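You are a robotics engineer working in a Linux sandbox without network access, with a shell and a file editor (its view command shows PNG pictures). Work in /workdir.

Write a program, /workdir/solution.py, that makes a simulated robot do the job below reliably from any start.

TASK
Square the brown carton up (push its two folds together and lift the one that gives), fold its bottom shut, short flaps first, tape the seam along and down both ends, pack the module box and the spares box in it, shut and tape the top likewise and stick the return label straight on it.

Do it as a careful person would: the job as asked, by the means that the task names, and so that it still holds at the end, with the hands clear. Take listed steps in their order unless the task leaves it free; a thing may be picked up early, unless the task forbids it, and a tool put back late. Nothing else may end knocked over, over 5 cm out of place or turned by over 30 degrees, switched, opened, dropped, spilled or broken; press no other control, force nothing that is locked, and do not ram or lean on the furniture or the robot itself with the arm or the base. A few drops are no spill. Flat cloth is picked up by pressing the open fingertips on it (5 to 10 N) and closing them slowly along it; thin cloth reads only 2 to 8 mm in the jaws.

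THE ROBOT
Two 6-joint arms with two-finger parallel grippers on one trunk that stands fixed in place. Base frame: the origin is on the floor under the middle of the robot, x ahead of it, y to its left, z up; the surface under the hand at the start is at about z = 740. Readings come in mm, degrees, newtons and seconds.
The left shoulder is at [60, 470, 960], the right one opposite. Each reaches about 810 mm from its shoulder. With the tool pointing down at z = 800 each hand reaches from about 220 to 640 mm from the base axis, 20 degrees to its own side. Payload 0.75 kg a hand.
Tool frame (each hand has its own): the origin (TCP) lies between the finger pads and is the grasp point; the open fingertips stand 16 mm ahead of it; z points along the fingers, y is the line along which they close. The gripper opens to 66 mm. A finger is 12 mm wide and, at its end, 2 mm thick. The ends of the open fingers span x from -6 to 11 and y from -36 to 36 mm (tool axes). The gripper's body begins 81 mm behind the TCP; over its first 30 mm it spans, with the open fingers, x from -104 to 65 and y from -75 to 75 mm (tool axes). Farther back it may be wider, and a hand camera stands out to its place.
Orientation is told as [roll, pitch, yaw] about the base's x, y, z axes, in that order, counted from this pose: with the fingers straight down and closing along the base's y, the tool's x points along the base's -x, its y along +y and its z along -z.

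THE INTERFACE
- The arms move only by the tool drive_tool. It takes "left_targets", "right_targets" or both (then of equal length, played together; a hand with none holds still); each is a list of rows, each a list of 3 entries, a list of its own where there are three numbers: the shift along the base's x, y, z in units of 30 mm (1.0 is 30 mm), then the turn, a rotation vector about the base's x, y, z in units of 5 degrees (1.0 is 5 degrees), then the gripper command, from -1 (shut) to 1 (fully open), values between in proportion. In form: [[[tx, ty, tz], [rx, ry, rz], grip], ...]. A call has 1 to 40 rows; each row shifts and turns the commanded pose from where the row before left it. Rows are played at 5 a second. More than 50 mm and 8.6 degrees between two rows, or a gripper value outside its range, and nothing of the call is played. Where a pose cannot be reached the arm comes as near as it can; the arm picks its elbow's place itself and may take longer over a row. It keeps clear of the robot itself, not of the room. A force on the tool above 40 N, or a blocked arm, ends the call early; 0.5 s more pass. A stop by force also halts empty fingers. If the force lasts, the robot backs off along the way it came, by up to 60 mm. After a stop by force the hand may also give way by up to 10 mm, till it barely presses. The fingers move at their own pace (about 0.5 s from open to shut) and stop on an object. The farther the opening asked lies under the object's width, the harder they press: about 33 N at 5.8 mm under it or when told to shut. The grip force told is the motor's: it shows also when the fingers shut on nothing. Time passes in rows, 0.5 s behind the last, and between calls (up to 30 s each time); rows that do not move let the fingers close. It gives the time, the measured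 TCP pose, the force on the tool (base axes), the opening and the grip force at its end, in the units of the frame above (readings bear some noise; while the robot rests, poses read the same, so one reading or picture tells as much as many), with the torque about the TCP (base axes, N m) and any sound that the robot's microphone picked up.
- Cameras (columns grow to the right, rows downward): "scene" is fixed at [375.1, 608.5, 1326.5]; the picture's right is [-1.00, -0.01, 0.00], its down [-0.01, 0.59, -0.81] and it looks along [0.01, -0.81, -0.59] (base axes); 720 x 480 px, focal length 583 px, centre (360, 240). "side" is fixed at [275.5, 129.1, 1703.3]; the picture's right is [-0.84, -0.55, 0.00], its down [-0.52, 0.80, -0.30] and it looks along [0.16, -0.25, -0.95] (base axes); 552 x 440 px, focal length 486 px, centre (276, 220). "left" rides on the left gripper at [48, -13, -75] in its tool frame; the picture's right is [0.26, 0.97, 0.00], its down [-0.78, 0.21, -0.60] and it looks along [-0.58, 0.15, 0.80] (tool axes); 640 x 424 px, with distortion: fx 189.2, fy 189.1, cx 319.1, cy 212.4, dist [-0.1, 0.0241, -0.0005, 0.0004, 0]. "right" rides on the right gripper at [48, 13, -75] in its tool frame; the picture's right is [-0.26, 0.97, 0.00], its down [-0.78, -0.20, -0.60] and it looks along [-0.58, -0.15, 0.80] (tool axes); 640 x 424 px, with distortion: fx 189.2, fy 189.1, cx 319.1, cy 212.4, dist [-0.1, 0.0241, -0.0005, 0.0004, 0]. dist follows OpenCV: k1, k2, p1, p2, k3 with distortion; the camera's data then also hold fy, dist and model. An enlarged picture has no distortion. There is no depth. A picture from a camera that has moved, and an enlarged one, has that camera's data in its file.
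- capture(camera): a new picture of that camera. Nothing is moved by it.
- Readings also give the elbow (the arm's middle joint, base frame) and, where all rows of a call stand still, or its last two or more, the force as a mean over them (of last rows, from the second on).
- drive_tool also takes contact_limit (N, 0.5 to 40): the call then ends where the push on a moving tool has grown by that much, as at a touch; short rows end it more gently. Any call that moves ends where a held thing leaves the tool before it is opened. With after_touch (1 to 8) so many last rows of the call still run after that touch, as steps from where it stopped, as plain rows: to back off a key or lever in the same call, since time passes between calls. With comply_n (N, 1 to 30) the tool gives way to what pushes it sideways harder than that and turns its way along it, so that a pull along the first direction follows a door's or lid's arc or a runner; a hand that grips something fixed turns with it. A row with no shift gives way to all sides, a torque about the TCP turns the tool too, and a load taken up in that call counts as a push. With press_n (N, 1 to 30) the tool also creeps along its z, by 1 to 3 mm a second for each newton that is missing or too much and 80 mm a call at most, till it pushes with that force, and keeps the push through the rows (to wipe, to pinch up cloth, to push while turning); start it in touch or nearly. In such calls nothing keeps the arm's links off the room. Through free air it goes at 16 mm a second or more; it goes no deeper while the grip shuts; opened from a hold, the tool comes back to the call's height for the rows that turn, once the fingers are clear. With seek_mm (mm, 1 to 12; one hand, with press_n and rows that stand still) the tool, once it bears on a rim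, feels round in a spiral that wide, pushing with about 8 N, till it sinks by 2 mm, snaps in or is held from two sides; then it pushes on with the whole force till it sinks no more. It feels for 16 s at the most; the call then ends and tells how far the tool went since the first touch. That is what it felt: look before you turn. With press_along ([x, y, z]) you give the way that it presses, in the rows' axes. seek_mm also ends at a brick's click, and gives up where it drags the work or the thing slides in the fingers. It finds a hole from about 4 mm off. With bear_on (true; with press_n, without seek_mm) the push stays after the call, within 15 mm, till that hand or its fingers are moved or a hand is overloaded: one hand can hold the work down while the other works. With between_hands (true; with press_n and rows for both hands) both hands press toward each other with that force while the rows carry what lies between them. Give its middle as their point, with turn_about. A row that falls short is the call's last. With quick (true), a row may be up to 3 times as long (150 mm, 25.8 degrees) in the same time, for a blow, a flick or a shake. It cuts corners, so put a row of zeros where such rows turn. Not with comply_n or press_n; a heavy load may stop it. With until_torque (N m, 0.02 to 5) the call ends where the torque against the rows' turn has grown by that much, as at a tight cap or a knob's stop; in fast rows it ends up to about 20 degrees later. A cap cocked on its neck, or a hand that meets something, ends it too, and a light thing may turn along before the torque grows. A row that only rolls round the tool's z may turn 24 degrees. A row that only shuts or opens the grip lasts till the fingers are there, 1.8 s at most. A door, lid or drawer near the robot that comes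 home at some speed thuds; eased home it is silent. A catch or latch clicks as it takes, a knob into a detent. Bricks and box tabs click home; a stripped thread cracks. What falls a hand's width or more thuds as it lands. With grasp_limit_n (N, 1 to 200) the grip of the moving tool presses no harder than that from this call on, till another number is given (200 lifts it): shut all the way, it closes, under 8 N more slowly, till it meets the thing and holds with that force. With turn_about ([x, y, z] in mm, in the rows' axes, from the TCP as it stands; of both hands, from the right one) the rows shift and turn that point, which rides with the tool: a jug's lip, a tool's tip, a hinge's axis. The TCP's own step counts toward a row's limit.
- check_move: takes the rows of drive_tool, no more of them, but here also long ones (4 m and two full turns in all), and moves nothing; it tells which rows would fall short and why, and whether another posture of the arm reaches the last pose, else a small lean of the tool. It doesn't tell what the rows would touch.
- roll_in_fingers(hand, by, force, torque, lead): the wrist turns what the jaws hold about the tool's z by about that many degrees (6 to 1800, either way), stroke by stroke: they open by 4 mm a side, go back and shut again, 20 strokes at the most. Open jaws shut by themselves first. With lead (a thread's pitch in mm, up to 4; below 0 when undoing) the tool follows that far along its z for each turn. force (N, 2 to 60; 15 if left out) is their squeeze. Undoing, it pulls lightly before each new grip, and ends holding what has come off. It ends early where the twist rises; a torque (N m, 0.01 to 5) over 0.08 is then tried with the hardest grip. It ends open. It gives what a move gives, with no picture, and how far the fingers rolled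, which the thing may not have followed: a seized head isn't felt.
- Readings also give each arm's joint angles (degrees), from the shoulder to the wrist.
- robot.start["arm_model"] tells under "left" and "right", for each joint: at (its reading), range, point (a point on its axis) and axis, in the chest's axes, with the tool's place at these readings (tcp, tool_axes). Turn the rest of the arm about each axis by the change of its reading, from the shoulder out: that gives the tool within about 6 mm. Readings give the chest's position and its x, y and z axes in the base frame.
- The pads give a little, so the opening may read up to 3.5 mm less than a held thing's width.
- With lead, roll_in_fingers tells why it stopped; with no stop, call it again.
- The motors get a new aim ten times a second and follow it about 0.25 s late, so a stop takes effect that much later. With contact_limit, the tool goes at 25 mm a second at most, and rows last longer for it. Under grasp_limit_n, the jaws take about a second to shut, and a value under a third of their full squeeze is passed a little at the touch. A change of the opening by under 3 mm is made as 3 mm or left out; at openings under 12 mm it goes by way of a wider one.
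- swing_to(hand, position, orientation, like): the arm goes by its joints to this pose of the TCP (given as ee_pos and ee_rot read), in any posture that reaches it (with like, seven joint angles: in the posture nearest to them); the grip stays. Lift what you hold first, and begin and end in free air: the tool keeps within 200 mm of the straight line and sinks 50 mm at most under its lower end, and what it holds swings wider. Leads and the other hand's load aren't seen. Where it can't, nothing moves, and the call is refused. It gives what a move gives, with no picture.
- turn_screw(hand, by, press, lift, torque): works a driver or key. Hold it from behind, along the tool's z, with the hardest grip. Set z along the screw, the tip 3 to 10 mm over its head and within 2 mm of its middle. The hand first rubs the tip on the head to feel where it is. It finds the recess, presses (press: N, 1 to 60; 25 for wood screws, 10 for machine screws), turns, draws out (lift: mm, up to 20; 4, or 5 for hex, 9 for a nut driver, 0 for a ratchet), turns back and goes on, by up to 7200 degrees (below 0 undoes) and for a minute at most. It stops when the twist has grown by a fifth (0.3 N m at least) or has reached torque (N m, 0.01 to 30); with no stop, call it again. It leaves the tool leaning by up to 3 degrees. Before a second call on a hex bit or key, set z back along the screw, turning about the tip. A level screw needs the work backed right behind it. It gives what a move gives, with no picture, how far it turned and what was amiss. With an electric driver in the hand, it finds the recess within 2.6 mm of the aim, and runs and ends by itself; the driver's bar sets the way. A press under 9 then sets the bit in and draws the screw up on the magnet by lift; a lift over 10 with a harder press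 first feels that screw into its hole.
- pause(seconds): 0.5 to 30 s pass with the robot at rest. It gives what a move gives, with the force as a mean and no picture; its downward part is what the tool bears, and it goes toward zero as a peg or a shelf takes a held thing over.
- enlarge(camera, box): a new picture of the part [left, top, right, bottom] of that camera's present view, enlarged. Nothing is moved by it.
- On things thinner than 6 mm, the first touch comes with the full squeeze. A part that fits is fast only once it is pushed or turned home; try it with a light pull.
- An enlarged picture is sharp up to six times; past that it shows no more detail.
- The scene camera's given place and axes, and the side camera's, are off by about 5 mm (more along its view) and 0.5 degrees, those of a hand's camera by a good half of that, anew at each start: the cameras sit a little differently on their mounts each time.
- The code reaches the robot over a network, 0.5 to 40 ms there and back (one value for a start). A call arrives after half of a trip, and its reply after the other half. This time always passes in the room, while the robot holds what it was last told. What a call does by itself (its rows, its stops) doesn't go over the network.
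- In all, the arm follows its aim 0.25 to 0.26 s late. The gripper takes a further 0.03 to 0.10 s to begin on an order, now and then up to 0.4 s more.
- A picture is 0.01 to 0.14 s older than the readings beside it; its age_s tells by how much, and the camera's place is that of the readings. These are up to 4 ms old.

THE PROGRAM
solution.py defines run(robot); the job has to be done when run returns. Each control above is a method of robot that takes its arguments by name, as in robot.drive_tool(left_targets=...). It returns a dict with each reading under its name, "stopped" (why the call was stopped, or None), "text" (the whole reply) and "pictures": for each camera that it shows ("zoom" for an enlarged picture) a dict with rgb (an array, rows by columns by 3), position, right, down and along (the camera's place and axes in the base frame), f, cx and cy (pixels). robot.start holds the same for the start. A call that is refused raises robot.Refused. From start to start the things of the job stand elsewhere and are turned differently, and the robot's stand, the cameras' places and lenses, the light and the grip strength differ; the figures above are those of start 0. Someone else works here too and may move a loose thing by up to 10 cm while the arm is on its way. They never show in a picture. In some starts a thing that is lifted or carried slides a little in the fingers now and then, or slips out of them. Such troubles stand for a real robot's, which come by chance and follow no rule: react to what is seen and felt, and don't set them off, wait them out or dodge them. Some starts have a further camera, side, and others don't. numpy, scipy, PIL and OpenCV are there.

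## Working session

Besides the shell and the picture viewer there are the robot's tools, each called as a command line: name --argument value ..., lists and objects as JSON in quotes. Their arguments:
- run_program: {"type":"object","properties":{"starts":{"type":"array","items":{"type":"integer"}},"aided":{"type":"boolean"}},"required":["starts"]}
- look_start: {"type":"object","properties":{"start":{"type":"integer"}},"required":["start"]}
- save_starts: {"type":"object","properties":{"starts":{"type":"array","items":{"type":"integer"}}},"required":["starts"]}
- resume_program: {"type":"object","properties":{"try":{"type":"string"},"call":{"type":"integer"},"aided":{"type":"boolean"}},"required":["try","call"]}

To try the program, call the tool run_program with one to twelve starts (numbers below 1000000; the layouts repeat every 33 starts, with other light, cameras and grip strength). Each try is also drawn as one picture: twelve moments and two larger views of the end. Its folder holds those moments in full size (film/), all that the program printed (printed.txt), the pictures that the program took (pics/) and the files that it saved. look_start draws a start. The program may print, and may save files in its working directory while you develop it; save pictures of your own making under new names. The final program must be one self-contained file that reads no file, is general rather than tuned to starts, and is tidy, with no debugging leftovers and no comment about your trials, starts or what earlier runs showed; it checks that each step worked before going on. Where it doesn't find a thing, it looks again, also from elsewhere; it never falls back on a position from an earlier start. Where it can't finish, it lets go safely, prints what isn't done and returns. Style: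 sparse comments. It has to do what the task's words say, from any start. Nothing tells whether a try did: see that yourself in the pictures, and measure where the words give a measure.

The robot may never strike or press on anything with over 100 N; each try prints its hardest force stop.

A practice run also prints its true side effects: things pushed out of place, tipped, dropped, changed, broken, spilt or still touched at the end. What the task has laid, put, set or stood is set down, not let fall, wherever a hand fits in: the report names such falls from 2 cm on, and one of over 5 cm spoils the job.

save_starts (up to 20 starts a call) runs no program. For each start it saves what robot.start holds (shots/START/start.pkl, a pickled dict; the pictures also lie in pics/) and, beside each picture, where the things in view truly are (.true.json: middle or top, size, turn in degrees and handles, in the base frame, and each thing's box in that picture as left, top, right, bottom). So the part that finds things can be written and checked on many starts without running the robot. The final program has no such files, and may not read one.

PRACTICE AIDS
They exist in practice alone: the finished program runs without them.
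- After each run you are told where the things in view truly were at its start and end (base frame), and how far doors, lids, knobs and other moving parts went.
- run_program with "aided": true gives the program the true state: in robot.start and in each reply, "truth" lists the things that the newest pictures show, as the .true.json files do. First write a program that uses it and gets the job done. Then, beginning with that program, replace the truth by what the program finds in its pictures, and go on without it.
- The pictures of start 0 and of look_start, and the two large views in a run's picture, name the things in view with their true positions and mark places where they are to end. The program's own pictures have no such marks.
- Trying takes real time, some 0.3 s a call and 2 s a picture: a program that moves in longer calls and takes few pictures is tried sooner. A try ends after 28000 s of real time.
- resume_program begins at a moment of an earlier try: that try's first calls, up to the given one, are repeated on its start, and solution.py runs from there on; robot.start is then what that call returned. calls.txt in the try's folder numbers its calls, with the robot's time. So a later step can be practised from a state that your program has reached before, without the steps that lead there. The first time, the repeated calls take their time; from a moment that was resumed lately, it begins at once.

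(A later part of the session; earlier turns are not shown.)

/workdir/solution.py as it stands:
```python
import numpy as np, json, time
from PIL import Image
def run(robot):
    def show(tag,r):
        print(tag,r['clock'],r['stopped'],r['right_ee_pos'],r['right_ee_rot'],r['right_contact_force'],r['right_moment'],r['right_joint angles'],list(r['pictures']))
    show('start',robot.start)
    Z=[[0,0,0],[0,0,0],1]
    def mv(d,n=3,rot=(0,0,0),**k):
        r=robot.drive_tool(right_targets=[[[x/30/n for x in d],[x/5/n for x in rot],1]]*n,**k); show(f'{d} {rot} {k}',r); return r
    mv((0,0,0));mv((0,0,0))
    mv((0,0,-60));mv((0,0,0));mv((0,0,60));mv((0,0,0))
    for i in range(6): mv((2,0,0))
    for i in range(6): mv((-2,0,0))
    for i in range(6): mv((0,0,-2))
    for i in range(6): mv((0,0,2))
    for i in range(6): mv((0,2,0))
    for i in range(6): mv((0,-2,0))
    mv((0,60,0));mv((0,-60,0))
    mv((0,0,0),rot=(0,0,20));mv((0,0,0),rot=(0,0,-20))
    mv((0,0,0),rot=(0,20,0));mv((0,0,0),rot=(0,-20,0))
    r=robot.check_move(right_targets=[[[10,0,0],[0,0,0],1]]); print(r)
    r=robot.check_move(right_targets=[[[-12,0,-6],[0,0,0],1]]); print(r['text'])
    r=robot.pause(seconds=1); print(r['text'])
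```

run_program --starts '[28]'

```text
start 28: the program ran to its end; ended at 56 s after 51 calls; force stops 0; side effects: none; picture: runs/005_start28/film.png
truly, at the start (base frame, mm): brown carton middle [359.0, -160.0, 742.0], turned -90.0 degrees; module box middle [288.0, 29.0, 755.0], turned 1.0 degrees; brown carton inside top [317.0, -160.0, 813.0], turned -90.0 degrees; spares box middle [296.0, 159.0, 756.0], turned -97.0 degrees; return label middle [446.0, 105.0, 815.0], turned -68.0 degrees; label feeder middle [477.0, 117.0, 777.0], turned -68.0 degrees; brown carton back wall middle [358.0, -300.0, 751.0], turned to 178.0 degrees (shut 90.0, open 0.0); brown carton left wall middle [359.0, -130.0, 748.0], turned to 2.0 degrees (shut 90.0, open 0.0); brown carton back bottom flap middle [274.0, -300.0, 751.0], turned to 0.0 degrees (shut 90.0, open 0.0); brown carton back top flap middle [442.0, -301.0, 751.0], turned to 0.0 degrees (shut 90.0, open 0.0); brown carton right wall middle [358.0, -330.0, 744.0], turned to 2.0 degrees (shut 90.0, open 0.0); brown carton front bottom flap middle [275.0, -160.0, 742.0], turned to 0.0 degrees (shut 90.0, open 0.0); brown carton left bottom flap middle [279.0, -130.0, 748.0], turned to 0.0 degrees (shut 90.0, open 0.0); power socket middle [325.0, 310.0, 749.0], turned 3.0 degrees; guide pin middle [390.0, 310.0, 753.0], turned -87.0 degrees; brown carton front top flap middle [443.0, -161.0, 742.0], turned to 0.0 degrees (shut 90.0, open 0.0)
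truly, at the end (base frame, mm): brown carton middle [359.0, -160.0, 742.0], turned -90.0 degrees; module box middle [288.0, 29.0, 755.0], turned 1.0 degrees; brown carton inside top [317.0, -160.0, 813.0], turned -90.0 degrees; spares box middle [296.0, 159.0, 756.0], turned -97.0 degrees; return label middle [446.0, 105.0, 815.0], turned -68.0 degrees; label feeder middle [477.0, 117.0, 777.0], turned -68.0 degrees; brown carton back wall middle [358.0, -300.0, 751.0], turned to 178.0 degrees (shut 90.0, open 0.0); brown carton left wall middle [359.0, -130.0, 748.0], turned to 2.0 degrees (shut 90.0, open 0.0); brown carton back bottom flap middle [274.0, -300.0, 751.0], turned to 0.0 degrees (shut 90.0, open 0.0); brown carton back top flap middle [442.0, -301.0, 751.0], turned to 0.0 degrees (shut 90.0, open 0.0); brown carton right wall middle [358.0, -330.0, 744.0], turned to 2.0 degrees (shut 90.0, open 0.0); brown carton front bottom flap middle [275.0, -160.0, 742.0], turned to 0.0 degrees (shut 90.0, open 0.0); brown carton left bottom flap middle [279.0, -130.0, 748.0], turned to 0.0 degrees (shut 90.0, open 0.0); brown carton front top flap middle [443.0, -161.0, 742.0], turned to 0.0 degrees (shut 90.0, open 0.0); brown carton left top flap middle [439.0, -131.0, 748.0], turned to 0.0 degrees (shut 90.0, open 0.0); power socket middle [325.0, 310.0, 749.0], turned 3.0 degrees
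truly, parts that move: brown carton back wall turns from 90 (shut) to 0 (open) degrees: 178 at the start, 178 to 178 on the way, 178 at the end; brown carton left wall turns from 90 (shut) to 0 (open) degrees: 2 at the start, 2 to 2 on the way, 2 at the end; brown carton back bottom flap turns from 90 (shut) to 0 (open) degrees: 0 at the start, 0 to 0 on the way, 0 at the end; brown carton back top flap turns from 90 (shut) to 0 (open) degrees: 0 at the start, 0 to 0 on the way, 0 at the end; brown carton right wall turns from 90 (shut) to 0 (open) degrees: 2 at the start, 2 to 2 on the way, 2 at the end; brown carton front bottom flap turns from 90 (shut) to 0 (open) degrees: 0 at the start, 0 to 0 on the way, 0 at the end; brown carton left bottom flap turns from 90 (shut) to 0 (open) degrees: 0 at the start, 0 to 0 on the way, 0 at the end; brown carton front top flap turns from 90 (shut) to 0 (open) degrees: 0 at the start, 0 to 0 on the way, 0 at the end
.2 None [352.3, -218.2, 1051.0] [-0.8, 0.9, 0.1] [7.9, 7.0, 3.4] [-0.17, 0.13, 0.0] [40.8, 5.9, 0.0, 84.4, 0.0, 90.9, 40.6] []
(0, -2, 0) (0, 0, 0) {} 46.3 None [353.1, -219.8, 1050.3] [-0.9, 1.0, 0.1] [8.6, 8.7, 4.6] [-0.15, 0.16, -0.04] [40.5, 5.9, 0.0, 84.6, 0.0, 90.9, 40.3] []
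(0, -2, 0) (0, 0, 0) {} 47.4 None [352.6, -221.4, 1050.3] [-0.9, 1.0, 0.1] [9.7, 9.1, 4.4] [-0.17, 0.17, -0.03] [40.3, 5.7, 0.0, 84.9, 0.0, 90.9, 40.2] []
(0, 60, 0) (0, 0, 0) {} 48.5 None [351.2, -167.0, 1053.6] [-0.5, 0.5, 0.2] [-8.1, -8.7, -5.7] [0.19, -0.14, -0.02] [46.1, 12.5, 0.0, 74.9, 0.0, 93.3, 45.9] []
(0, -60, 0) (0, 0, 0) {} 49.6 None [353.7, -221.9, 1051.5] [-0.9, 1.0, 0.0] [9.7, 8.6, 3.2] [-0.12, 0.21, -0.03] [40.2, 5.7, 0.0, 84.5, 0.0, 91.1, 40.1] []
(0, 0, 0) (0, 0, 20) {} 50.8 None [353.6, -223.0, 1050.5] [-0.5, 1.4, 20.3] [7.2, 6.6, 1.2] [-0.12, 0.02, -0.02] [40.1, 5.7, 0.0, 84.8, 0.0, 91.0, 19.7] []
(0, 0, 0) (0, 0, -20) {} 51.9 None [353.7, -222.7, 1050.5] [-0.7, 1.1, 0.6] [7.2, 5.8, 1.8] [-0.09, -0.02, 0.04] [40.0, 5.6, 0.0, 84.9, 0.1, 90.8, 39.4] []
(0, 0, 0) (0, 20, 0) {} 53.0 None [351.4, -225.0, 1054.1] [-0.6, 20.3, -0.2] [-9.7, -7.2, -5.9] [0.07, -0.16, -0.07] [34.4, 15.4, 0.0, 73.1, 11.5, 108.4, 36.4] []
(0, 0, 0) (0, -20, 0) {} 54.1 None [354.0, -223.1, 1050.8] [-0.8, 1.6, 0.2] [10.1, 7.6, 3.9] [-0.08, 0.23, 0.05] [39.8, 5.9, 0.0, 84.5, 0.4, 91.4, 39.5] []
{'stopped': None, 'text': 'right hand would fall short: row 1 (row 1: the arm is stretched; short by 125.0 mm and 0.0 degrees; no clear posture reaches the last pose from here)', 'right hand would fall short': 'row 1 (row 1: the arm is stretched; short by 125.0 mm and 0.0 degrees; no clear posture reaches the last pose from here)', 'pictures': {}}
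every row is in reach
clock: 55.7
left_ee_pos: [333.9, 114.0, 1016.0]
left_ee_rot: [0.8, 0.6, -0.2]
left_contact_force: [-0.5, -0.1, 0.2]
left_mean force: [0.07, -0.08, 0.24]
left_moment: [0.01, 0.03, 0.02]
left_gripper_width: 66.0
left_grip_force: 0.0
left_joint angles: [52.4, 18.8, 0.0, 73.0, 0.0, 89.3, 52.2]
left_elbow: [153.0, 349.0, 1224.9]
right_ee_pos: [354.5, -223.8, 1050.3]
right_ee_rot: [-0.9, 1.3, 0.2]
right_contact_force: [9.4, 7.3, 2.7]
right_mean force: [9.98, 7.68, 4.1]
right_moment: [-0.13, 0.25, 0.03]
right_gripper_width: 66.0
right_grip_force: 0.0
right_joint angles: [39.8, 5.8, 0.0, 84.7, 0.2, 91.2, 39.6]
right_elbow: [129.1, -412.9, 1252.1]
chest position: [0.1, 0.2, 960.0]
chest axes: [[1.0, 0.0, 0.0], [0.0, 1.0, 0.0], [0.0, 0.0, 1.0]]
```

```bash
cd /workdir; cat runs/005*/printed.txt | cut -c1-1500
```

```text
start 0.0 None [352.2, -224.3, 1053.7] [-0.5, 0.6, 0.1] [0.5, -0.1, 0.1] [0.0, 0.0, -0.01] [40.1, 4.9, 0.0, 85.2, 0.0, 90.8, 39.9] ['scene', 'right', 'left', 'side']
(0, 0, 0) (0, 0, 0) {} 1.2 None [352.3, -224.2, 1053.7] [-0.5, 0.6, 0.1] [1.5, 0.6, 1.2] [-0.11, 0.16, -0.03] [40.1, 4.9, 0.0, 85.3, 0.0, 90.8, 39.9] []
(0, 0, 0) (0, 0, 0) {} 2.3 None [352.3, -224.2, 1053.7] [-0.5, 0.6, 0.1] [1.1, -0.5, 1.1] [-0.1, 0.14, 0.0] [40.1, 4.9, 0.0, 85.3, 0.0, 90.7, 39.9] []
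(0, 0, -60) (0, 0, 0) {} 3.6 None [352.2, -224.2, 997.0] [-0.2, 0.2, 0.1] [1.9, 2.1, 5.7] [-0.19, 0.2, -0.02] [40.1, 5.5, 0.0, 95.3, 0.0, 79.5, 39.9] []
(0, 0, 0) (0, 0, 0) {} 4.7 None [351.8, -224.4, 996.2] [-0.2, 0.3, 0.1] [2.3, 1.6, 3.5] [-0.15, 0.2, 0.0] [40.1, 5.5, 0.0, 95.5, 0.0, 79.4, 39.9] []
(0, 0, 60) (0, 0, 0) {} 5.8 None [352.1, -224.2, 1045.5] [-1.1, 1.3, 0.1] [-0.5, -1.1, -3.8] [0.18, -0.13, 0.01] [40.1, 5.5, 0.0, 86.0, 0.0, 90.2, 39.9] []
(0, 0, 0) (0, 0, 0) {} 7.0 None [352.2, -224.2, 1045.9] [-1.1, 1.3, 0.1] [0.0, 0.1, -5.0] [0.16, -0.19, 0.01] [40.1, 5.5, 0.0, 85.9, 0.0, 90.3, 39.9] []
(2, 0, 0) (0, 0, 0) {} 8.1 None [352.9, -223.8, 1048.2] [-1.0, 1.1, 0.1] [-1.6, -2.5, -5.0] [0.12, -0.13, -0.02] [40.1, 5.5, 0.0, 85.5, 0.0, 90.5, 39.9] []
(2, 0, 0) (0, 0, 0) {} 9.2 None [354.8, -223.6, 1051.7] [-0.7, 0.8, 0.1] [-5.0, -3.4, -4.5] [0.15, -0.21, -0.01] [39.9, 5.5, 0.0, 84.8, 0.0, 90.7, 39.7] []
(2, 0, 0) (0, 0, 0) {} 10.3 None [356.7, -224.1, 1053.3] [-0.5, 0.5, 0.1] [-8.1, -5.4, -4.9] [0.17, -0.21, -0.03] [39.7, 5.5, 0.0, 84.5, 0.0, 90.8, 39.5] []
(2, 0, 0) (0, 0, 0) {} 11.5 None [357.8, -224.2, 1053.3] [-0.5, 0.5, 0.1] [-7.8, -6.7, -5.5] [0.11, -0.16, 0.01] [39.5, 5.6, 0.0, 84.3, 0.0, 90.8, 39.4] []
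(2, 0, 0) (0, 0, 0) {} 12.6 None [361.1, -224.6, 1054.1] [-0.4, 0.5, 0.1] [-8.3, -6.7, -5.0] [0.2, -0.2, -0.06] [39.2, 6.0, 0.0, 83.7, 0.0, 91.0, 39.0] []
(2, 0, 0) (0, 0, 0) {} 13.7 None [362.8, -224.0, 1054.0] [-0.4, 0.5, 0.1] [-8.6, -7.1, -6.1] [0.22, -0.21, 0.0] [39.1, 6.3, 0.0, 83.3, 0.0, 91.0, 38.9] []
(-2, 0, 0) (0, 0, 0) {} 14.8 None [363.3, -224.4, 1054.1] [-0.4, 0.5, 0.1] [-1.6, -2.7, -2.6] [0.08, -0.1, 0.0] [39.0, 6.3, 0.0, 83.3, 0.0, 91.0, 38.9] []
(-2, 0, 0) (0, 0, 0) {} 16.0 None [363.1, -224.2, 1054.0] [-0.4, 0.5, 0.1] [4.4, 4.1, 2.8] [-0.02, 0.0, 0.05] [39.0, 6.3, 0.0, 83.3, 0.0, 91.0, 38.9] []
(-2, 0, 0) (0, 0, 0) {} 17.1 None [360.5, -224.4, 1050.8] [-0.8, 0.9, 0.1] [8.5, 6.7, 4.0] [-0.17, 0.21, 0.04] [39.3, 6.3, 0.0, 83.9, 0.0, 91.0, 39.1] []
(-2, 0, 0) (0, 0, 0) {} 18.2 None [358.9, -224.9, 1050.0] [-0.9, 1.0, 0.1] [10.8, 7.8, 4.5] [-0.13, 0.21, 0.01] [39.4, 6.2, 0.0, 84.2, 0.0, 91.0, 39.2] []
(-2, 0, 0) (0, 0, 0) {} 19.3 None [356.7, -224.5, 1049.9] [-0.9, 1.1, 0.1] [9.3, 6.5, 2.4] [-0.17, 0.2, -0.01] [39.6, 5.9, 0.0, 84.6, 0.0, 90.9, 39.5] []
(-2, 0, 0) (0, 0, 0) {} 20.4 None [355.4, -223.8, 1050.0] [-0.9, 1.1, 0.1] [9.5, 8.3, 3.9] [-0.12, 0.2, 0.0] [39.9, 5.8, 0.0, 84.7, 0.0, 90.9, 39.7] []
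(0, 0, -2) (0, 0, 0) {} 21.6 None [354.6, -223.7, 1048.0] [-0.9, 1.1, 0.1] [9.3, 8.3, 3.7] [-0.15, 0.18, 0.06] [39.9, 5.7, 0.0, 85.3, 0.0, 90.5, 39.8] []
(0, 0, -2) (0, 0, 0) {} 22.7 None [354.3, -223.8, 1045.9] [-0.9, 1.1, 0.1] [9.6, 7.2, 3.9] [-0.16, 0.23, 0.0] [39.9, 5.7, 0.0, 85.7, 0.0, 90.1, 39.8] []
(0, 0, -2) (0, 0, 0) {} 23.8 None [354.0, -223.7, 1044.4] [-0.9, 1.1, 0.1] [9.5, 7.8, 4.1] [-0.19, 0.21, 0.04] [39.9, 5.6, 0.0, 86.0, 0.0, 89.8, 39.8] []
(0, 0, -2) (0, 0, 0) {} 24.9 None [354.4, -223.8, 1042.7] [-0.9, 1.0, 0.1] [7.3, 6.6, 2.0] [-0.17, 0.22, -0.02] [39.9, 5.6, 0.0, 86.4, 0.0, 89.4, 39.8] []
(0, 0, -2) (0, 0, 0) {} 26.1 None [353.8, -223.9, 1039.9] [-0.9, 1.0, 0.1] [8.9, 7.7, 2.4] [-0.2, 0.19, 0.03] [39.9, 5.6, 0.0, 86.9, 0.0, 88.9, 39.8] []
(0, 0, -2) (0, 0, 0) {} 27.2 None [353.9, -224.2, 1037.5] [-0.9, 1.1, 0.1] [9.0, 7.8, 3.8] [-0.17, 0.25, -0.01] [39.9, 5.6, 0.0, 87.4, 0.0, 88.4, 39.8] []
(0, 0, 2) (0, 0, 0) {} 28.3 None [353.6, -224.5, 1037.6] [-1.0, 1.1, 0.1] [3.7, 2.2, -2.3] [0.18, -0.18, 0.02] [39.9, 5.5, 0.0, 87.4, 0.0, 88.5, 39.8] []
(0, 0, 2) (0, 0, 0) {} 29.4 None [353.0, -224.9, 1038.2] [-1.1, 1.3, 0.1] [0.0, 0.1, -4.6] [0.16, -0.18, -0.01] [39.9, 5.5, 0.0, 87.3, 0.0, 88.8, 39.8] []
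(0, 0, 2) (0, 0, 0) {} 30.6 None [352.6, -225.4, 1040.1] [-1.1, 1.3, 0.1] [0.3, -0.5, -5.4] [0.19, -0.2, 0.04] [39.9, 5.5, 0.0, 87.0, 0.0, 89.3, 39.8] []
(0, 0, 2) (0, 0, 0) {} 31.7 None [352.5, -225.1, 1041.7] [-1.1, 1.3, 0.1] [0.1, 0.3, -5.6] [0.18, -0.21, 0.02] [39.9, 5.5, 0.0, 86.7, 0.0, 89.6, 39.8] []
(0, 0, 2) (0, 0, 0) {} 32.8 None [352.9, -224.7, 1045.5] [-1.1, 1.3, 0.1] [-0.1, -1.8, -5.2] [0.2, -0.21, -0.02] [39.9, 5.5, 0.0, 86.0, 0.0, 90.2, 39.8] []
(0, 0, 2) (0, 0, 0) {} 33.9 None [352.5, -225.0, 1046.6] [-1.1, 1.3, 0.1] [-0.6, -1.0, -5.9] [0.18, -0.2, 0.0] [39.9, 5.4, 0.0, 85.9, 0.0, 90.4, 39.8] []
(0, 2, 0) (0, 0, 0) {} 35.0 None [352.9, -223.7, 1049.4] [-0.9, 1.0, 0.1] [-3.0, -2.2, -6.4] [0.16, -0.19, 0.04] [40.1, 5.4, 0.0, 85.3, 0.0, 90.6, 39.9] []
(0, 2, 0) (0, 0, 0) {} 36.2 None [351.8, -221.3, 1050.8] [-0.8, 0.9, 0.1] [-4.2, -4.2, -5.4] [0.2, -0.19, 0.02] [40.4, 5.4, 0.0, 85.1, 0.0, 90.7, 40.3] []
(0, 2, 0) (0, 0, 0) {} 37.3 None [351.5, -220.5, 1051.1] [-0.7, 0.8, 0.1] [-5.1, -4.4, -4.6] [0.11, -0.06, 0.03] [40.6, 5.4, 0.0, 85.0, 0.0, 90.7, 40.4] []
(0, 2, 0) (0, 0, 0) {} 38.4 None [352.1, -217.9, 1053.5] [-0.5, 0.5, 0.0] [-7.6, -6.7, -5.6] [0.18, -0.17, 0.04] [40.8, 5.6, 0.0, 84.3, 0.0, 90.8, 40.7] []
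(0, 2, 0) (0, 0, 0) {} 39.5 None [351.9, -216.1, 1053.4] [-0.5, 0.5, 0.1] [-7.5, -6.7, -5.1] [0.14, -0.23, 0.02] [41.0, 5.8, 0.0, 84.1, 0.0, 90.8, 40.9] []
(0, 2, 0) (0, 0, 0) {} 40.7 None [352.0, -214.9, 1053.3] [-0.5, 0.5, 0.1] [-7.5, -7.8, -4.9] [0.18, -0.18, 0.04] [41.2, 5.9, 0.0, 84.0, 0.0, 90.8, 41.0] []
(0, -2, 0) (0, 0, 0) {} 41.8 None [351.9, -215.0, 1053.4] [-0.5, 0.5, 0.1] [-2.7, -3.1, -3.2] [0.14, -0.15, 0.02] [41.2, 5.9, 0.0, 83.9, 0.0, 90.9, 41.0] []
(0, -2, 0) (0, 0, 0) {} 42.9 None [351.9, -215.0, 1053.4] [-0.5, 0.5, 0.1] [2.6, 2.7, 0.5] [0.1, -0.08, -0.02] [41.2, 5.9, 0.0, 83.9, 0.0, 90.9, 41.0] []
(0, -2, 0) (0, 0, 0) {} 44.0 None [352.7, -216.6, 1052.7] [-0.6, 0.6, 0.1] [6.8, 6.2, 3.0] [-0.05, -0.01, 0.0] [40.9, 5.9, 0.0, 84.0, 0.0, 90.9, 40.7] []
(0, -2, 0) (0, 0, 0) {} 45.2 None [352.3, -218.2, 1051.0] [-0.8, 0.9, 0.1] [7.9, 7.0, 3.4] [-0.17, 0.13, 0.0] [40.8, 5.9, 0.0, 84.4, 0.0, 90.9, 40.6] []
(0, -2, 0) (0, 0, 0) {} 46.3 None [353.1, -219.8, 1050.3] [-0.9, 1.0, 0.1] [8.6, 8.7, 4.6] [-0.15, 0.16, -0.04] [40.5, 5.9, 0.0, 84.6, 0.0, 90.9, 40.3] []
(0, -2, 0) (0, 0, 0) {} 47.4 None [352.6, -221.4, 1050.3] [-0.9, 1.0, 0.1] [9.7, 9.1, 4.4] [-0.17, 0.17, -0.03] [40.3, 5.7, 0.0, 84.9, 0.0, 90.9, 40.2] []
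(0, 60, 0) (0, 0, 0) {} 48.5 None [351.2, -167.0, 1053.6] [-0.5, 0.5, 0.2] [-8.1, -8.7, -5.7] [0.19, -0.14, -0.02] [46.1, 12.5, 0.0, 74.9, 0.0, 93.3, 45.9] []
(0, -60, 0) (0, 0, 0) {} 49.6 None [353.7, -221.9, 1051.5] [-0.9, 1.0, 0.0] [9.7, 8.6, 3.2] [-0.12, 0.21, -0.03] [40.2, 5.7, 0.0, 84.5, 0.0, 91.1, 40.1] []
(0, 0, 0) (0, 0, 20) {} 50.8 None [353.6, -223.0, 1050.5] [-0.5, 1.4, 20.3] [7.2, 6.6, 1.2] [-0.12, 0.02, -0.02] [40.1, 5.7, 0.0, 84.8, 0.0, 91.0, 19.7] []
(0, 0, 0) (0, 0, -20) {} 51.9 None [353.7, -222.7, 1050.5] [-0.7, 1.1, 0.6] [7.2, 5.8, 1.8] [-0.09, -0.02, 0.04] [40.0, 5.6, 0.0, 84.9, 0.1, 90.8, 39.4] []
(0, 0, 0) (0, 20, 0) {} 53.0 None [351.4, -225.0, 1054.1] [-0.6, 20.3, -0.2] [-9.7, -7.2, -5.9] [0.07, -0.16, -0.07] [34.4, 15.4, 0.0, 73.1, 11.5, 108.4, 36.4] []
(0, 0, 0) (0, -20, 0) {} 54.1 None [354.0, -223.1, 1050.8] [-0.8, 1.6, 0.2] [10.1, 7.6, 3.9] [-0.08, 0.23, 0.05] [39.8, 5.9, 0.0, 84.5, 0.4, 91.4, 39.5] []
{'stopped': None, 'text': 'right hand would fall short: row 1 (row 1: the arm is stretched; short by 125.0 mm and 0.0 degrees; no clear posture reaches the last pose from here)', 'right hand would fall short': 'row 1 (row 1: the arm is stretched; short by 125.0 mm and 0.0 degrees; no clear posture reaches the last pose from here)', 'pictures': {}}
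every row is in reach
clock: 55.7
left_ee_pos: [333.9, 114.0, 1016.0]
left_ee_rot: [0.8, 0.6, -0.2]
left_contact_force: [-0.5, -0.1, 0.2]
left_mean force: [0.07, -0.08, 0.24]
left_moment: [0.01, 0.03, 0.02]
left_gripper_width: 66.0
left_grip_force: 0.0
left_joint angles: [52.4, 18.8, 0.0, 73.0, 0.0, 89.3, 52.2]
left_elbow: [153.0, 349.0, 1224.9]
right_ee_pos: [354.5, -223.8, 1050.3]
right_ee_rot: [-0.9, 1.3, 0.2]
right_contact_force: [9.4, 7.3, 2.7]
right_mean force: [9.98, 7.68, 4.1]
right_moment: [-0.13, 0.25, 0.03]
right_gripper_width: 66.0
right_grip_force: 0.0
right_joint angles: [39.8, 5.8, 0.0, 84.7, 0.2, 91.2, 39.6]
right_elbow: [129.1, -412.9, 1252.1]
chest position: [0.1, 0.2, 960.0]
chest axes: [[1.0, 0.0, 0.0], [0.0, 1.0, 0.0], [0.0, 0.0, 1.0]]
```

```bash
cd /workdir; ls runs/004_start1/pics; cat runs/004_start1/pics/007_right.json; echo; cat shots/28/pics/000_right.true.json | head -c 1500; python3 - <<'E'
import pickle
for s in (0,1,2,28):
    d=pickle.load(open(f'/workdir/shots/{s}/start.pkl','rb'))
    for h in ('left','right'):
        p=d['pictures'][h]; print(s,h,p['f'],p['cx'],p['cy'],p['dist'],p['rgb'].shape)
E
```

```text
000_left.json
000_left.png
000_right.json
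000_right.png
000_scene.json
000_scene.png
000_side.json
000_side.png
002_zoom.json
002_zoom.png
003_zoom.json
003_zoom.png
004_zoom.json
004_zoom.png
005_zoom.json
005_zoom.png
007_right.json
007_right.png
010_right.json
010_right.png
012_right.json
012_right.png
{"position": [236.0, -245.5, 1204.4], "right": [0.2524, 0.9675, -0.0167], "down": [0.7843, -0.1944, 0.5891], "along": [0.5667, -0.1617, -0.8079], "f": 189.2, "cx": 319.1, "cy": 212.4, "fy": 189.1, "dist": [-0.1, 0.0241, -0.0005, 0.0004, 0], "model": "radial", "age_s": 0.111}
{"time_s": 0.0, "things": [{"name": "brown carton", "centre": [359.0, -160.0, 742.0], "size": [200.0, 96.0, 4.0], "yaw": -90.0, "tilt": 0, "foot_top_z": [740.0, 743.0]}, {"name": "module box", "centre": [288.0, 29.0, 755.0], "size": [160.0, 52.0, 30.0], "yaw": 1.0, "tilt": 0, "foot_top_z": [740.0, 770.0], "box": [442, -111, 533, 94]}, {"name": "brown carton inside", "top": [317.0, -160.0, 813.0], "size": [188.0, 128.0], "yaw": -90.0}, {"name": "spares box", "centre": [296.0, 159.0, 756.0], "size": [95.0, 50.0, 32.0], "yaw": -97.0, "tilt": 0, "foot_top_z": [740.0, 772.0], "box": [513, -145, 756, 33]}, {"name": "return label", "centre": [446.0, 105.0, 815.0], "size": [64.0, 100.0, 0.0], "yaw": -68.0, "tilt": 0, "foot_top_z": [814.0, 816.0], "box": [497, 84, 550, 163]}, {"name": "label feeder", "centre": [477.0, 117.0, 777.0], "size": [120.0, 118.0, 75.0], "yaw": -68.0, "tilt": 0, "foot_top_z": [740.0, 815.0], "box": [459, 88, 572, 169]}, {"name": "brown carton back wall", "centre": [358.0, -300.0, 751.0], "moves": "turns", "axis": [-1.0, 0.01, 0.0], "pivot": [357.0, -400.0, 749.0], "now": 178.0, "shut_open": [90.0, 0.0], "box": [225, 87, 340, 168]}, {"name": "brown carton left wall", "centre": [359.0, -130.0, 748.0], "moves": "turns", "axis":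 [-1.0, 0.01, 0.0], "pivot": [359.0, -200.0, 749.0], "now": 2.0, "shut_open": [90.0, 0.0], "box": [328, 64, 411, 142]}, {"name": "brown carton back bottom flap", "centre": [274.0, -300.0, 751.0], "handles": [[247.0, -332.0, 751.0]], "moves"0 left 189.2 319.1 212.4 [-0.1     0.0241 -0.0005  0.0004  0.    ] (424, 640, 3)
0 right 189.2 319.1 212.4 [-0.1     0.0241 -0.0005  0.0004  0.    ] (424, 640, 3)
1 left 189.2 319.1 212.4 [-0.1     0.0241 -0.0005  0.0004  0.    ] (424, 640, 3)
1 right 189.2 319.1 212.4 [-0.1     0.0241 -0.0005  0.0004  0.    ] (424, 640, 3)
2 left 189.2 319.1 212.4 [-0.1     0.0241 -0.0005  0.0004  0.    ] (424, 640, 3)
2 right 189.2 319.1 212.4 [-0.1     0.0241 -0.0005  0.0004  0.    ] (424, 640, 3)
28 left 189.2 319.1 212.4 [-0.1     0.0241 -0.0005  0.0004  0.    ] (424, 640, 3)
28 right 189.2 319.1 212.4 [-0.1     0.0241 -0.0005  0.0004  0.    ] (424, 640, 3)
```

```bash
mkdir -p /workdir/dev; cd /workdir/dev; cat > lib0.py <<'E'
import numpy as np, cv2, json, pickle, time
from scipy.spatial.transform import Rotation as Rot, Slerp
from scipy.optimize import least_squares
from scipy.ndimage import map_coordinates
A = np.array
HANDS = ('left', 'right')
TABLE = 740.0
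DOWN = np.diag([-1.0, 1.0, -1.0])
EX, EY, EZ = np.eye(3)

def unit(v):
    v = np.asarray(v, float)
    return v / np.linalg.norm(v)
def rv(v):
    return Rot.from_rotvec(np.radians(np.asarray(v, float))).as_matrix()
def vr(R):
    return np.degrees(Rot.from_matrix(R).as_rotvec())
def rz(a): return rv([0, 0, a])
def ry(a): return rv([0, a, 0])
def rx(a): return rv([a, 0, 0])
def tf(p=(0, 0, 0), R=None):
    T = np.eye(4)
    T[:3, 3] = p
    if R is not None: T[:3, :3] = R
    return T
def inv(T): return tf(-T[:3, :3].T @ T[:3, 3], T[:3, :3].T)
def at(T, p): return np.asarray(p, float) @ T[:3, :3].T + T[:3, 3]
def wrap(a, period=360.0): return (a + period / 2) % period - period / 2
def axes(z, y):
    z = unit(z); y = unit(np.asarray(y, float) - z * np.dot(y, z))
    return np.column_stack([np.cross(y, z), y, z])
def blend(T0, T1, s):
    return tf(T0[:3, 3] + s * (T1[:3, 3] - T0[:3, 3]), rv(s * vr(T1[:3, :3] @ T0[:3, :3].T)) @ T0[:3, :3])
def read_pose(r, h):
    return tf(r[h + '_ee_pos'], Rot.from_euler('xyz', r[h + '_ee_rot'], degrees=True).as_matrix() @ DOWN)

SH = {'left': A([60., 470, 960]), 'right': A([60., -470, 960])}
SG = {'left': -1, 'right': 1}
L1, L2, L3, A0 = np.hypot(300, 60), 300., 200., np.degrees(np.arctan2(60, 300))
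LIM = A([[-175, 175], [-104, 70], [2, 178], [-175, 175], [-105, 126], [-175, 175]], float)
def chain(h, q):
    s = SG[h]
    R = rz(s * q[0]); P = [SH[h], SH[h]]; ax = [s * EZ, R[:, 1]]
    R = R @ ry(q[1]); e = SH[h] + R @ A([60., 0, 300]); P.append(e); ax.append(R[:, 1])
    R = R @ ry(q[2]); w = e + L2 * R[:, 2]; P.append(w); ax.append(s * R[:, 2])
    R = R @ rz(s * q[3]); P.append(w); ax.append(R[:, 1])
    R = R @ ry(q[4]); P.append(w); ax.append(s * R[:, 2])
    R = R @ rz(s * q[5])
    return tf(w + L3 * R[:, 2], R), A(P), A(ax)
def fk(h, q): return chain(h, q)[0]
def jac(h, q):
    T, P, ax = chain(h, q)
    return np.vstack([np.cross(ax, T[:3, 3] - P).T, ax.T])
def ik(h, T, flip=False):
    s = SG[h]
    w = T[:3, 3] - L3 * T[:3, 2] - SH[h]
    d = np.linalg.norm(w)
    if d > L1 + L2 - 0.5: return None
    hd = np.degrees(np.arctan2(w[1], w[0]))
    el = np.degrees(np.arctan2(np.hypot(w[0], w[1]), w[2]))
    a = np.degrees(np.arccos((L1**2 + d**2 - L2**2) / (2 * L1 * d)))
    b = np.degrees(np.arccos((L1**2 + L2**2 - d**2) / (2 * L1 * L2)))
    q2 = el - a - A0; q3 = 180 - b + A0
    M = (rz(hd) @ ry(q2 + q3)).T @ T[:3, :3]
    q5 = np.degrees(np.arccos(np.clip(M[2, 2], -1, 1)))
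    q4 = np.degrees(np.arctan2(M[1, 2], M[0, 2])); q6 = np.degrees(np.arctan2(M[2, 1], -M[2, 0]))
    if flip: q4, q5, q6 = wrap(q4 + 180), -q5, wrap(q6 + 180)
    return A([s * hd, q2, q3, s * q4, q5, s * q6])
def joints(r, h): return np.delete(A(r[h + '_joint angles'], float), 2)
def margin(h, T, flip=False):
    q = ik(h, T, flip)
    if q is None: return -99
    return min(np.min(q - LIM[:, 0]), np.min(LIM[:, 1] - q), q[2] - A0 - 5)

class View:
    def __init__(s, p):
        s.rgb = p['rgb']; s.f = p['f']; s.fy = p.get('fy', p['f']); s.c = A([p['cx'], p['cy']], float)
        s.dist = p.get('dist')
        R = Rot.from_matrix(np.column_stack([p['right'], p['down'], p['along']])).as_matrix()
        s.T = tf(p['position'], R)
    def project(s, X, T=None):
        T = s.T if T is None else T
        d = (np.asarray(X, float) - T[:3, 3]) @ T[:3, :3]
        x = d[..., :2] / np.maximum(d[..., 2:], 1e-3)
        if s.dist is not None:
            k1, k2, p1, p2, k3 = s.dist
            r2 = np.minimum((x**2).sum(-1, keepdims=True), 9.0); a, b = x[..., :1], x[..., 1:]
            x = x * (1 + r2 * (k1 + r2 * (k2 + r2 * k3))) + np.concatenate([2 * p1 * a * b + p2 * (r2 + 2 * a * a), p1 * (r2 + 2 * b * b) + 2 * p2 * a * b], -1)
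        return x * [s.f, s.fy] + s.c
    def rays(s, uv, T=None):
        T = s.T if T is None else T
        uv = np.asarray(uv, float)
        x = (uv - s.c) / [s.f, s.fy]
        if s.dist is not None:
            x = cv2.undistortPointsIter(x.reshape(-1, 1, 2), np.eye(3), np.asarray(s.dist, float), None, None, (3, 30, 1e-8)).reshape(x.shape)
        return np.concatenate([x, np.ones_like(x[..., :1])], -1) @ T[:3, :3].T
    def on_plane(s, uv, z, T=None):
        T = s.T if T is None else T
        d = s.rays(uv, T)
        return T[:3, 3] + d * (z - T[2, 3]) / d[..., 2:]

class Bot:
    def __init__(s, robot, cmd=None, grip=None):
        s.r = robot; s.last = robot.start; s.n = 0; s.log = []
        s.cmd = cmd or {h: read_pose(robot.start, h) for h in HANDS}
        s.grip = grip or {h: (1.0 if robot.start[h + '_gripper_width'] > 60 else -1.0) for h in HANDS}
        s.out = open('log.txt', 'w')
    def say(s, *a):
        print(f'[{s.n}]', *a, file=s.out, flush=True)
    def pose(s, h): return read_pose(s.last, h)
    def force(s, h): return A(s.last[h + '_contact_force'])
    def call(s, name, **k):
        s.n += 1
        r = getattr(s.r, name)(**k)
        if 'left_ee_pos' in r: s.last = r
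        return r
    def record(s, tag, r):
        s.log.append(dict(tag=tag, n=s.n, cmd={h: s.cmd[h].copy() for h in HANDS}, grip=dict(s.grip), r=r))
    def save(s): pickle.dump(s.log, open('log.pkl', 'wb'))
    def look(s, cam, tag='', box=None):
        r = s.call('capture', camera=cam) if box is None else s.call('enlarge', camera=cam, box=box)
        s.truth = {t['name']: t for t in r.get('truth', [])}
        s.record(tag or cam, {**s.last, **r})
        return View(list(r['pictures'].values())[0])
    def go(s, left=None, right=None, gl=None, gr=None, step=30., turn=6., hold=0, **k):
        paths = {h: (p if isinstance(p, list) else [p]) for h, p in zip(HANDS, (left, right)) if p is not None}
        for h, g in zip(HANDS, (gl, gr)):
            if g is not None:
                s.grip[h] = g
                if h not in paths: paths[h] = [s.cmd[h]]
        m = max(len(p) for p in paths.values())
        paths = {h: [s.cmd[h]] + p + [p[-1]] * (m - len(p)) for h, p in paths.items()}
        seq = {h: [] for h in paths}
        for i in range(m):
            n = 1
            for p in paths.values():
                n = max(n, np.linalg.norm(p[i + 1][:3, 3] - p[i][:3, 3]) / step, np.linalg.norm(vr(p[i + 1][:3, :3] @ p[i][:3, :3].T)) / turn)
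            n = int(np.ceil(n - 1e-6))
            for h, p in paths.items(): seq[h] += [blend(p[i], p[i + 1], (j + 1) / n) for j in range(n)]
        for h in seq: seq[h] += [seq[h][-1]] * hold
        N = len(next(iter(seq.values())))
        for i in range(0, N, 40):
            rows = {}
            for h in seq:
                rows[h + '_targets'] = []
                for T in seq[h][i:i + 40]:
                    c = s.cmd[h]
                    rows[h + '_targets'].append([((T[:3, 3] - c[:3, 3]) / 30).tolist(), (vr(T[:3, :3] @ c[:3, :3].T) / 5).tolist(), float(s.grip[h])])
                    s.cmd[h] = T
            r = s.call('drive_tool', **rows, **k)
            s.record('go', r)
            extra = [f'{a}: {b}' for a, b in r.items() if not any(w in a for w in ('_ee_', 'contact_force', 'moment', 'gripper_width', 'grip_force', 'joint', 'elbow', 'chest', 'text', 'clock', 'truth', 'pictures', 'mean force')) and b is not None]
            s.say(' | '.join(f"{h[0]} {s.pose(h)[:3, 3].round(0)} e{(s.pose(h)[:3, 3] - s.cmd[h][:3, 3]).round(0)} F{s.force(h).round(0)} w{r[h + '_gripper_width']}" for h in seq), *extra)
            if r['stopped']:
                for h in seq: s.cmd[h] = s.pose(h)
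                break
        return r
E
cat > build.sh <<'E'
#!/bin/bash
cd /workdir/dev; cat "$@" > /workdir/solution.py; python3 -m py_compile /workdir/solution.py
E
chmod +x build.sh
cat > t_cal.py <<'E'

def run(robot):
    b = Bot(robot)
    for h in HANDS:
        print(h, (fk(h, joints(robot.start, h)) - read_pose(robot.start, h))[:3].round(2).tolist(), ik(h, read_pose(robot.start, h)).round(1))
    for c in ('scene', 'side'): b.look(c)
    park = {'left': tf([300, 300, 1050], DOWN), 'right': tf([300, -380, 1050], DOWN)}
    b.go(left=park['left'], right=park['right'])
    for c in ('scene', 'side'): b.look(c)
    for h, s in (('right', 1), ('left', -1)):
        P = [([330, -160, 950], 0, 0, 0), ([330, -160, 880], 0, 0, 0), ([380, -100, 880], 0, 0, 0), ([330, -160, 950], 0, 0, 0), ([300, -280, 880], 0, 0, 0),
             ([330, -160, 900], 0, 0, 45), ([330, -160, 900], 0, 0, 90), ([330, -160, 900], 0, 0, -45), ([330, -160, 900], 0, 0, -90), ([330, -160, 900], 0, 0, 0),
             ([400, -160, 900], 0, -25, 0), ([330, -160, 900], 30, 0, 0), ([330, -200, 900], 0, -40, 90), ([330, -200, 900], 0, -60, 90), ([330, -160, 900], 0, 0, 0), ([400, -160, 900], 0, 20, 0)]
        for p, r, t, y in P:
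            p = A(p, float)
            if h == 'left': p[1] = -p[1] - 150
            T = tf(p, rz(s * y) @ ry(t) @ rx(s * r) @ DOWN)
            if margin(h, T) < 3:
                b.say('skip', h, p, r, t, y); continue
            b.go(**{h: T})
            b.look(h, 'cal')
        b.go(**{h: park[h]})
    b.save()
E
./build.sh lib0.py t_cal.py
```

```text
(no output)
```

run_program --starts '[28,27]' --aided true

```text
start 28: the program ran to its end; ended at 79 s after 67 calls; force stops 0; side effects: none; picture: runs/006_start28/film.png
truly, at the start (base frame, mm): brown carton middle [359.0, -160.0, 742.0], turned -90.0 degrees; module box middle [288.0, 29.0, 755.0], turned 1.0 degrees; brown carton inside top [317.0, -160.0, 813.0], turned -90.0 degrees; spares box middle [296.0, 159.0, 756.0], turned -97.0 degrees; return label middle [446.0, 105.0, 815.0], turned -68.0 degrees; label feeder middle [477.0, 117.0, 777.0], turned -68.0 degrees; brown carton back wall middle [358.0, -300.0, 751.0], turned to 178.0 degrees (shut 90.0, open 0.0); brown carton left wall middle [359.0, -130.0, 748.0], turned to 2.0 degrees (shut 90.0, open 0.0); brown carton back bottom flap middle [274.0, -300.0, 751.0], turned to 0.0 degrees (shut 90.0, open 0.0); brown carton back top flap middle [442.0, -301.0, 751.0], turned to 0.0 degrees (shut 90.0, open 0.0); brown carton right wall middle [358.0, -330.0, 744.0], turned to 2.0 degrees (shut 90.0, open 0.0); brown carton front bottom flap middle [275.0, -160.0, 742.0], turned to 0.0 degrees (shut 90.0, open 0.0); brown carton left bottom flap middle [279.0, -130.0, 748.0], turned to 0.0 degrees (shut 90.0, open 0.0); power socket middle [325.0, 310.0, 749.0], turned 3.0 degrees; guide pin middle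 [390.0, 310.0, 753.0], turned -87.0 degrees; brown carton front top flap middle [443.0, -161.0, 742.0], turned to 0.0 degrees (shut 90.0, open 0.0)
truly, at the end (base frame, mm): brown carton middle [359.0, -160.0, 742.0], turned -90.0 degrees; module box middle [288.0, 29.0, 755.0], turned 1.0 degrees; brown carton inside top [317.0, -160.0, 813.0], turned -90.0 degrees; spares box middle [296.0, 159.0, 756.0], turned -97.0 degrees; return label middle [446.0, 105.0, 815.0], turned -68.0 degrees; power socket middle [325.0, 310.0, 749.0], turned 3.0 degrees; capacitor middle [320.0, 365.0, 753.0], turned -95.0 degrees; guide pin middle [390.0, 310.0, 753.0], turned -87.0 degrees; brown carton right bottom flap middle [278.0, -330.0, 744.0], turned to -0.0 degrees (shut 90.0, open 0.0); brown carton back bottom flap middle [274.0, -300.0, 751.0], turned to 0.0 degrees (shut 90.0, open 0.0); brown carton back wall middle [358.0, -300.0, 751.0], turned to 178.0 degrees (shut 90.0, open 0.0); brown carton right wall middle [358.0, -330.0, 744.0], turned to 2.0 degrees (shut 90.0, open 0.0); magnet foot middle [385.0, 365.0, 750.0], turned -88.0 degrees; capacitor middle [320.0, 425.0, 753.0], turned -92.0 degrees; guide pin middle [450.0, 310.0, 753.0], turned -95.0 degrees; magnet foot middle [385.0, 425.0, 750.0], turned -89.0 degrees
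truly, parts that move: brown carton back wall turns from 90 (shut) to 0 (open) degrees: 178 at the start, 178 to 178 on the way, 178 at the end; brown carton left wall turns from 90 (shut) to 0 (open) degrees: 2 at the start, 2 to 2 on the way, 2 at the end; brown carton back bottom flap turns from 90 (shut) to 0 (open) degrees: 0 at the start, 0 to 0 on the way, 0 at the end; brown carton back top flap turns from 90 (shut) to 0 (open) degrees: 0 at the start, 0 to 0 on the way, 0 at the end; brown carton right wall turns from 90 (shut) to 0 (open) degrees: 2 at the start, 2 to 2 on the way, 2 at the end; brown carton front bottom flap turns from 90 (shut) to 0 (open) degrees: 0 at the start, 0 to 0 on the way, 0 at the end; brown carton left bottom flap turns from 90 (shut) to 0 (open) degrees: 0 at the start, 0 to 0 on the way, 0 at the end; brown carton front top flap turns from 90 (shut) to 0 (open) degrees: 0 at the start, 0 to 0 on the way, 0 at the end
left [[0.0, -0.0, -0.0, 0.18], [-0.0, -0.0, 0.0, -0.04], [0.0, 0.0, 0.0, -0.93]] [52.4 18.6 73.1  0.  89.2 52.2]
right [[0.0, -0.0, -0.0, 0.2], [-0.0, -0.0, -0.0, 0.53], [0.0, -0.0, 0.0, -0.42]] [40.1  4.7 85.3  0.  90.7 40. ]

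start 27: the program ran to its end; ended at 80 s after 67 calls; force stops 0; side effects: none; picture: runs/006_start27/film.png
truly, at the start (base frame, mm): brown carton middle [441.0, -144.0, 742.0], turned -88.0 degrees; module box middle [327.0, 28.0, 755.0], turned 8.0 degrees; brown carton inside top [399.0, -145.0, 813.0], turned -88.0 degrees; spares box middle [320.0, 146.0, 756.0], turned 29.0 degrees; return label middle [486.0, 153.0, 815.0], turned -98.0 degrees; label feeder middle [518.0, 149.0, 777.0], turned -98.0 degrees; brown carton left bottom flap middle [360.0, -116.0, 748.0], turned to 0.0 degrees (shut 90.0, open 0.0); brown carton front bottom flap middle [357.0, -146.0, 742.0], turned to 0.0 degrees (shut 90.0, open 0.0); power socket middle [325.0, 360.0, 749.0], turned 3.0 degrees; guide pin middle [390.0, 360.0, 753.0], turned -87.0 degrees; brown carton left wall middle [440.0, -114.0, 748.0], turned to 2.0 degrees (shut 90.0, open 0.0); guide pin middle [450.0, 360.0, 753.0], turned -95.0 degrees; brown carton back bottom flap middle [362.0, -286.0, 751.0], turned to 0.0 degrees (shut 90.0, open 0.0); capacitor middle [320.0, 415.0, 753.0], turned -95.0 degrees; magnet foot middle [385.0, 415.0, 750.0], turned -88.0 degrees; brown carton right bottom flap middle [366.0, -316.0, 744.0], turned to -0.0 degrees (shut 90.0, open 0.0)
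truly, at the end (base frame, mm): brown carton middle [441.0, -144.0, 742.0], turned -88.0 degrees; module box middle [327.0, 28.0, 755.0], turned 8.0 degrees; brown carton inside top [399.0, -145.0, 813.0], turned -88.0 degrees; spares box middle [320.0, 146.0, 756.0], turned 29.0 degrees; return label middle [486.0, 153.0, 815.0], turned -98.0 degrees; power socket middle [325.0, 360.0, 749.0], turned 3.0 degrees; guide pin middle [390.0, 360.0, 753.0], turned -87.0 degrees; capacitor middle [320.0, 415.0, 753.0], turned -95.0 degrees; blue tape gun middle [394.0, -475.0, 769.0], turned 14.0 degrees; brown carton right bottom flap middle [366.0, -316.0, 744.0], turned to -0.0 degrees (shut 90.0, open 0.0); brown carton back bottom flap middle [362.0, -286.0, 751.0], turned to 0.0 degrees (shut 90.0, open 0.0); magnet foot middle [385.0, 415.0, 750.0], turned -88.0 degrees; guide pin middle [450.0, 360.0, 753.0], turned -95.0 degrees; capacitor middle [320.0, 475.0, 753.0], turned -92.0 degrees; brown carton back wall middle [445.0, -284.0, 751.0], turned to 178.0 degrees (shut 90.0, open 0.0); magnet foot middle [445.0, 415.0, 750.0], turned -86.0 degrees
truly, parts that move: brown carton left bottom flap turns from 90 (shut) to 0 (open) degrees: 0 at the start, 0 to 0 on the way, 0 at the end; brown carton front bottom flap turns from 90 (shut) to 0 (open) degrees: 0 at the start, 0 to 0 on the way, 0 at the end; brown carton left wall turns from 90 (shut) to 0 (open) degrees: 2 at the start, 2 to 2 on the way, 2 at the end; brown carton back bottom flap turns from 90 (shut) to 0 (open) degrees: 0 at the start, 0 to 0 on the way, 0 at the end; brown carton right bottom flap turns from 90 (shut) to 0 (open) degrees: -0 at the start, -0 to -0 on the way, -0 at the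 end; brown carton back wall turns from 90 (shut) to 0 (open) degrees: 178 at the start, 178 to 178 on the way, 178 at the end; brown carton left top flap turns from 90 (shut) to 0 (open) degrees: 0 at the start, 0 to 0 on the way, 0 at the end; brown carton front top flap turns from 90 (shut) to 0 (open) degrees: 0 at the start, 0 to 0 on the way, 0 at the end
left [[0.0, 0.0, -0.0, 0.51], [0.0, -0.0, 0.0, -0.11], [0.0, 0.0, 0.0, -0.36]] [51.3 13.1 78.   0.  89.8 51.1]
right [[0.0, 0.0, -0.0, -0.1], [0.0, -0.0, -0.0, 0.23], [0.0, -0.0, 0.0, -0.46]] [59.9  9.3 76.1 -0.1 95.4 59.7]
```

```bash
cd /workdir/dev; cat > an_cal.py <<'E'
import sys; exec(open('/workdir/dev/lib0.py').read())
def box_edges(T,size):
    c=A([[x,y,z] for x in(-1,1) for y in(-1,1) for z in(-1,1)])*A(size)/2
    E=[(i,j) for i in range(8) for j in range(i) if bin(i^j).count('1')==1]
    P=at(T,c); return [(P[i],P[j]) for i,j in E]
def model(T):
    E=[]
    for n in ('module box','spares box','label feeder'):
        t=T[n]; E+=box_edges(tf(t['centre'],rz(t['yaw'])),t['size'])
    t=T['brown carton']; C=tf(t['centre'],rz(t['yaw']))
    P=at(C,[[-100,-118,7],[240,-118,9],[240,118,9],[-100,118,7]])
    E+=[(P[i],P[(i+1)%4]) for i in range(4)]
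    return E
def draw(v,E,T=None,col=(255,0,255),img=None):
    img=v.rgb.copy() if img is None else img
    for a,b in E:
        X=a+np.linspace(0,1,12)[:,None]*(b-a)
        TT=v.T if T is None else T
        d=(X-TT[:3,3])@TT[:3,:3]
        if (d[:,2]<0.35*np.linalg.norm(d,axis=1)).any(): continue
        cv2.polylines(img,[(v.project(X,T)*16).round().astype(np.int32)],False,col,1,cv2.LINE_AA,4)
    return img
def mont(ims,cols,fn='/tmp/m.png'):
    h=max(i.shape[0] for i in ims);w=max(i.shape[1] for i in ims)
    W=np.zeros((h*((len(ims)+cols-1)//cols),w*cols,3),np.uint8)
    for i,im in enumerate(ims): W[i//cols*h:i//cols*h+im.shape[0],i%cols*w:i%cols*w+im.shape[1]]=im
    cv2.imwrite(fn,W[...,::-1])
if __name__=='__main__':
    L=pickle.load(open('/workdir/runs/006_start28/log.pkl','rb'))
    T={}
    for e in L:
        for t in e['r'].get('truth',[]): T[t['name']]=t
    E=model(T)
    V=[View(list(e['r']['pictures'].values())[0]) for e in L if e['tag']=='cal']
    print(len(V))
    mont([draw(V[i],E) for i in (0,1,5,12,17,21)],3)
E
python3 an_cal.py; grep skip ../runs/006_start28/log.txt
```

```text
30
[42] skip left [380. -50. 880.] 0 0 0
[66] skip left [400.  10. 900.] 0 20 0
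```

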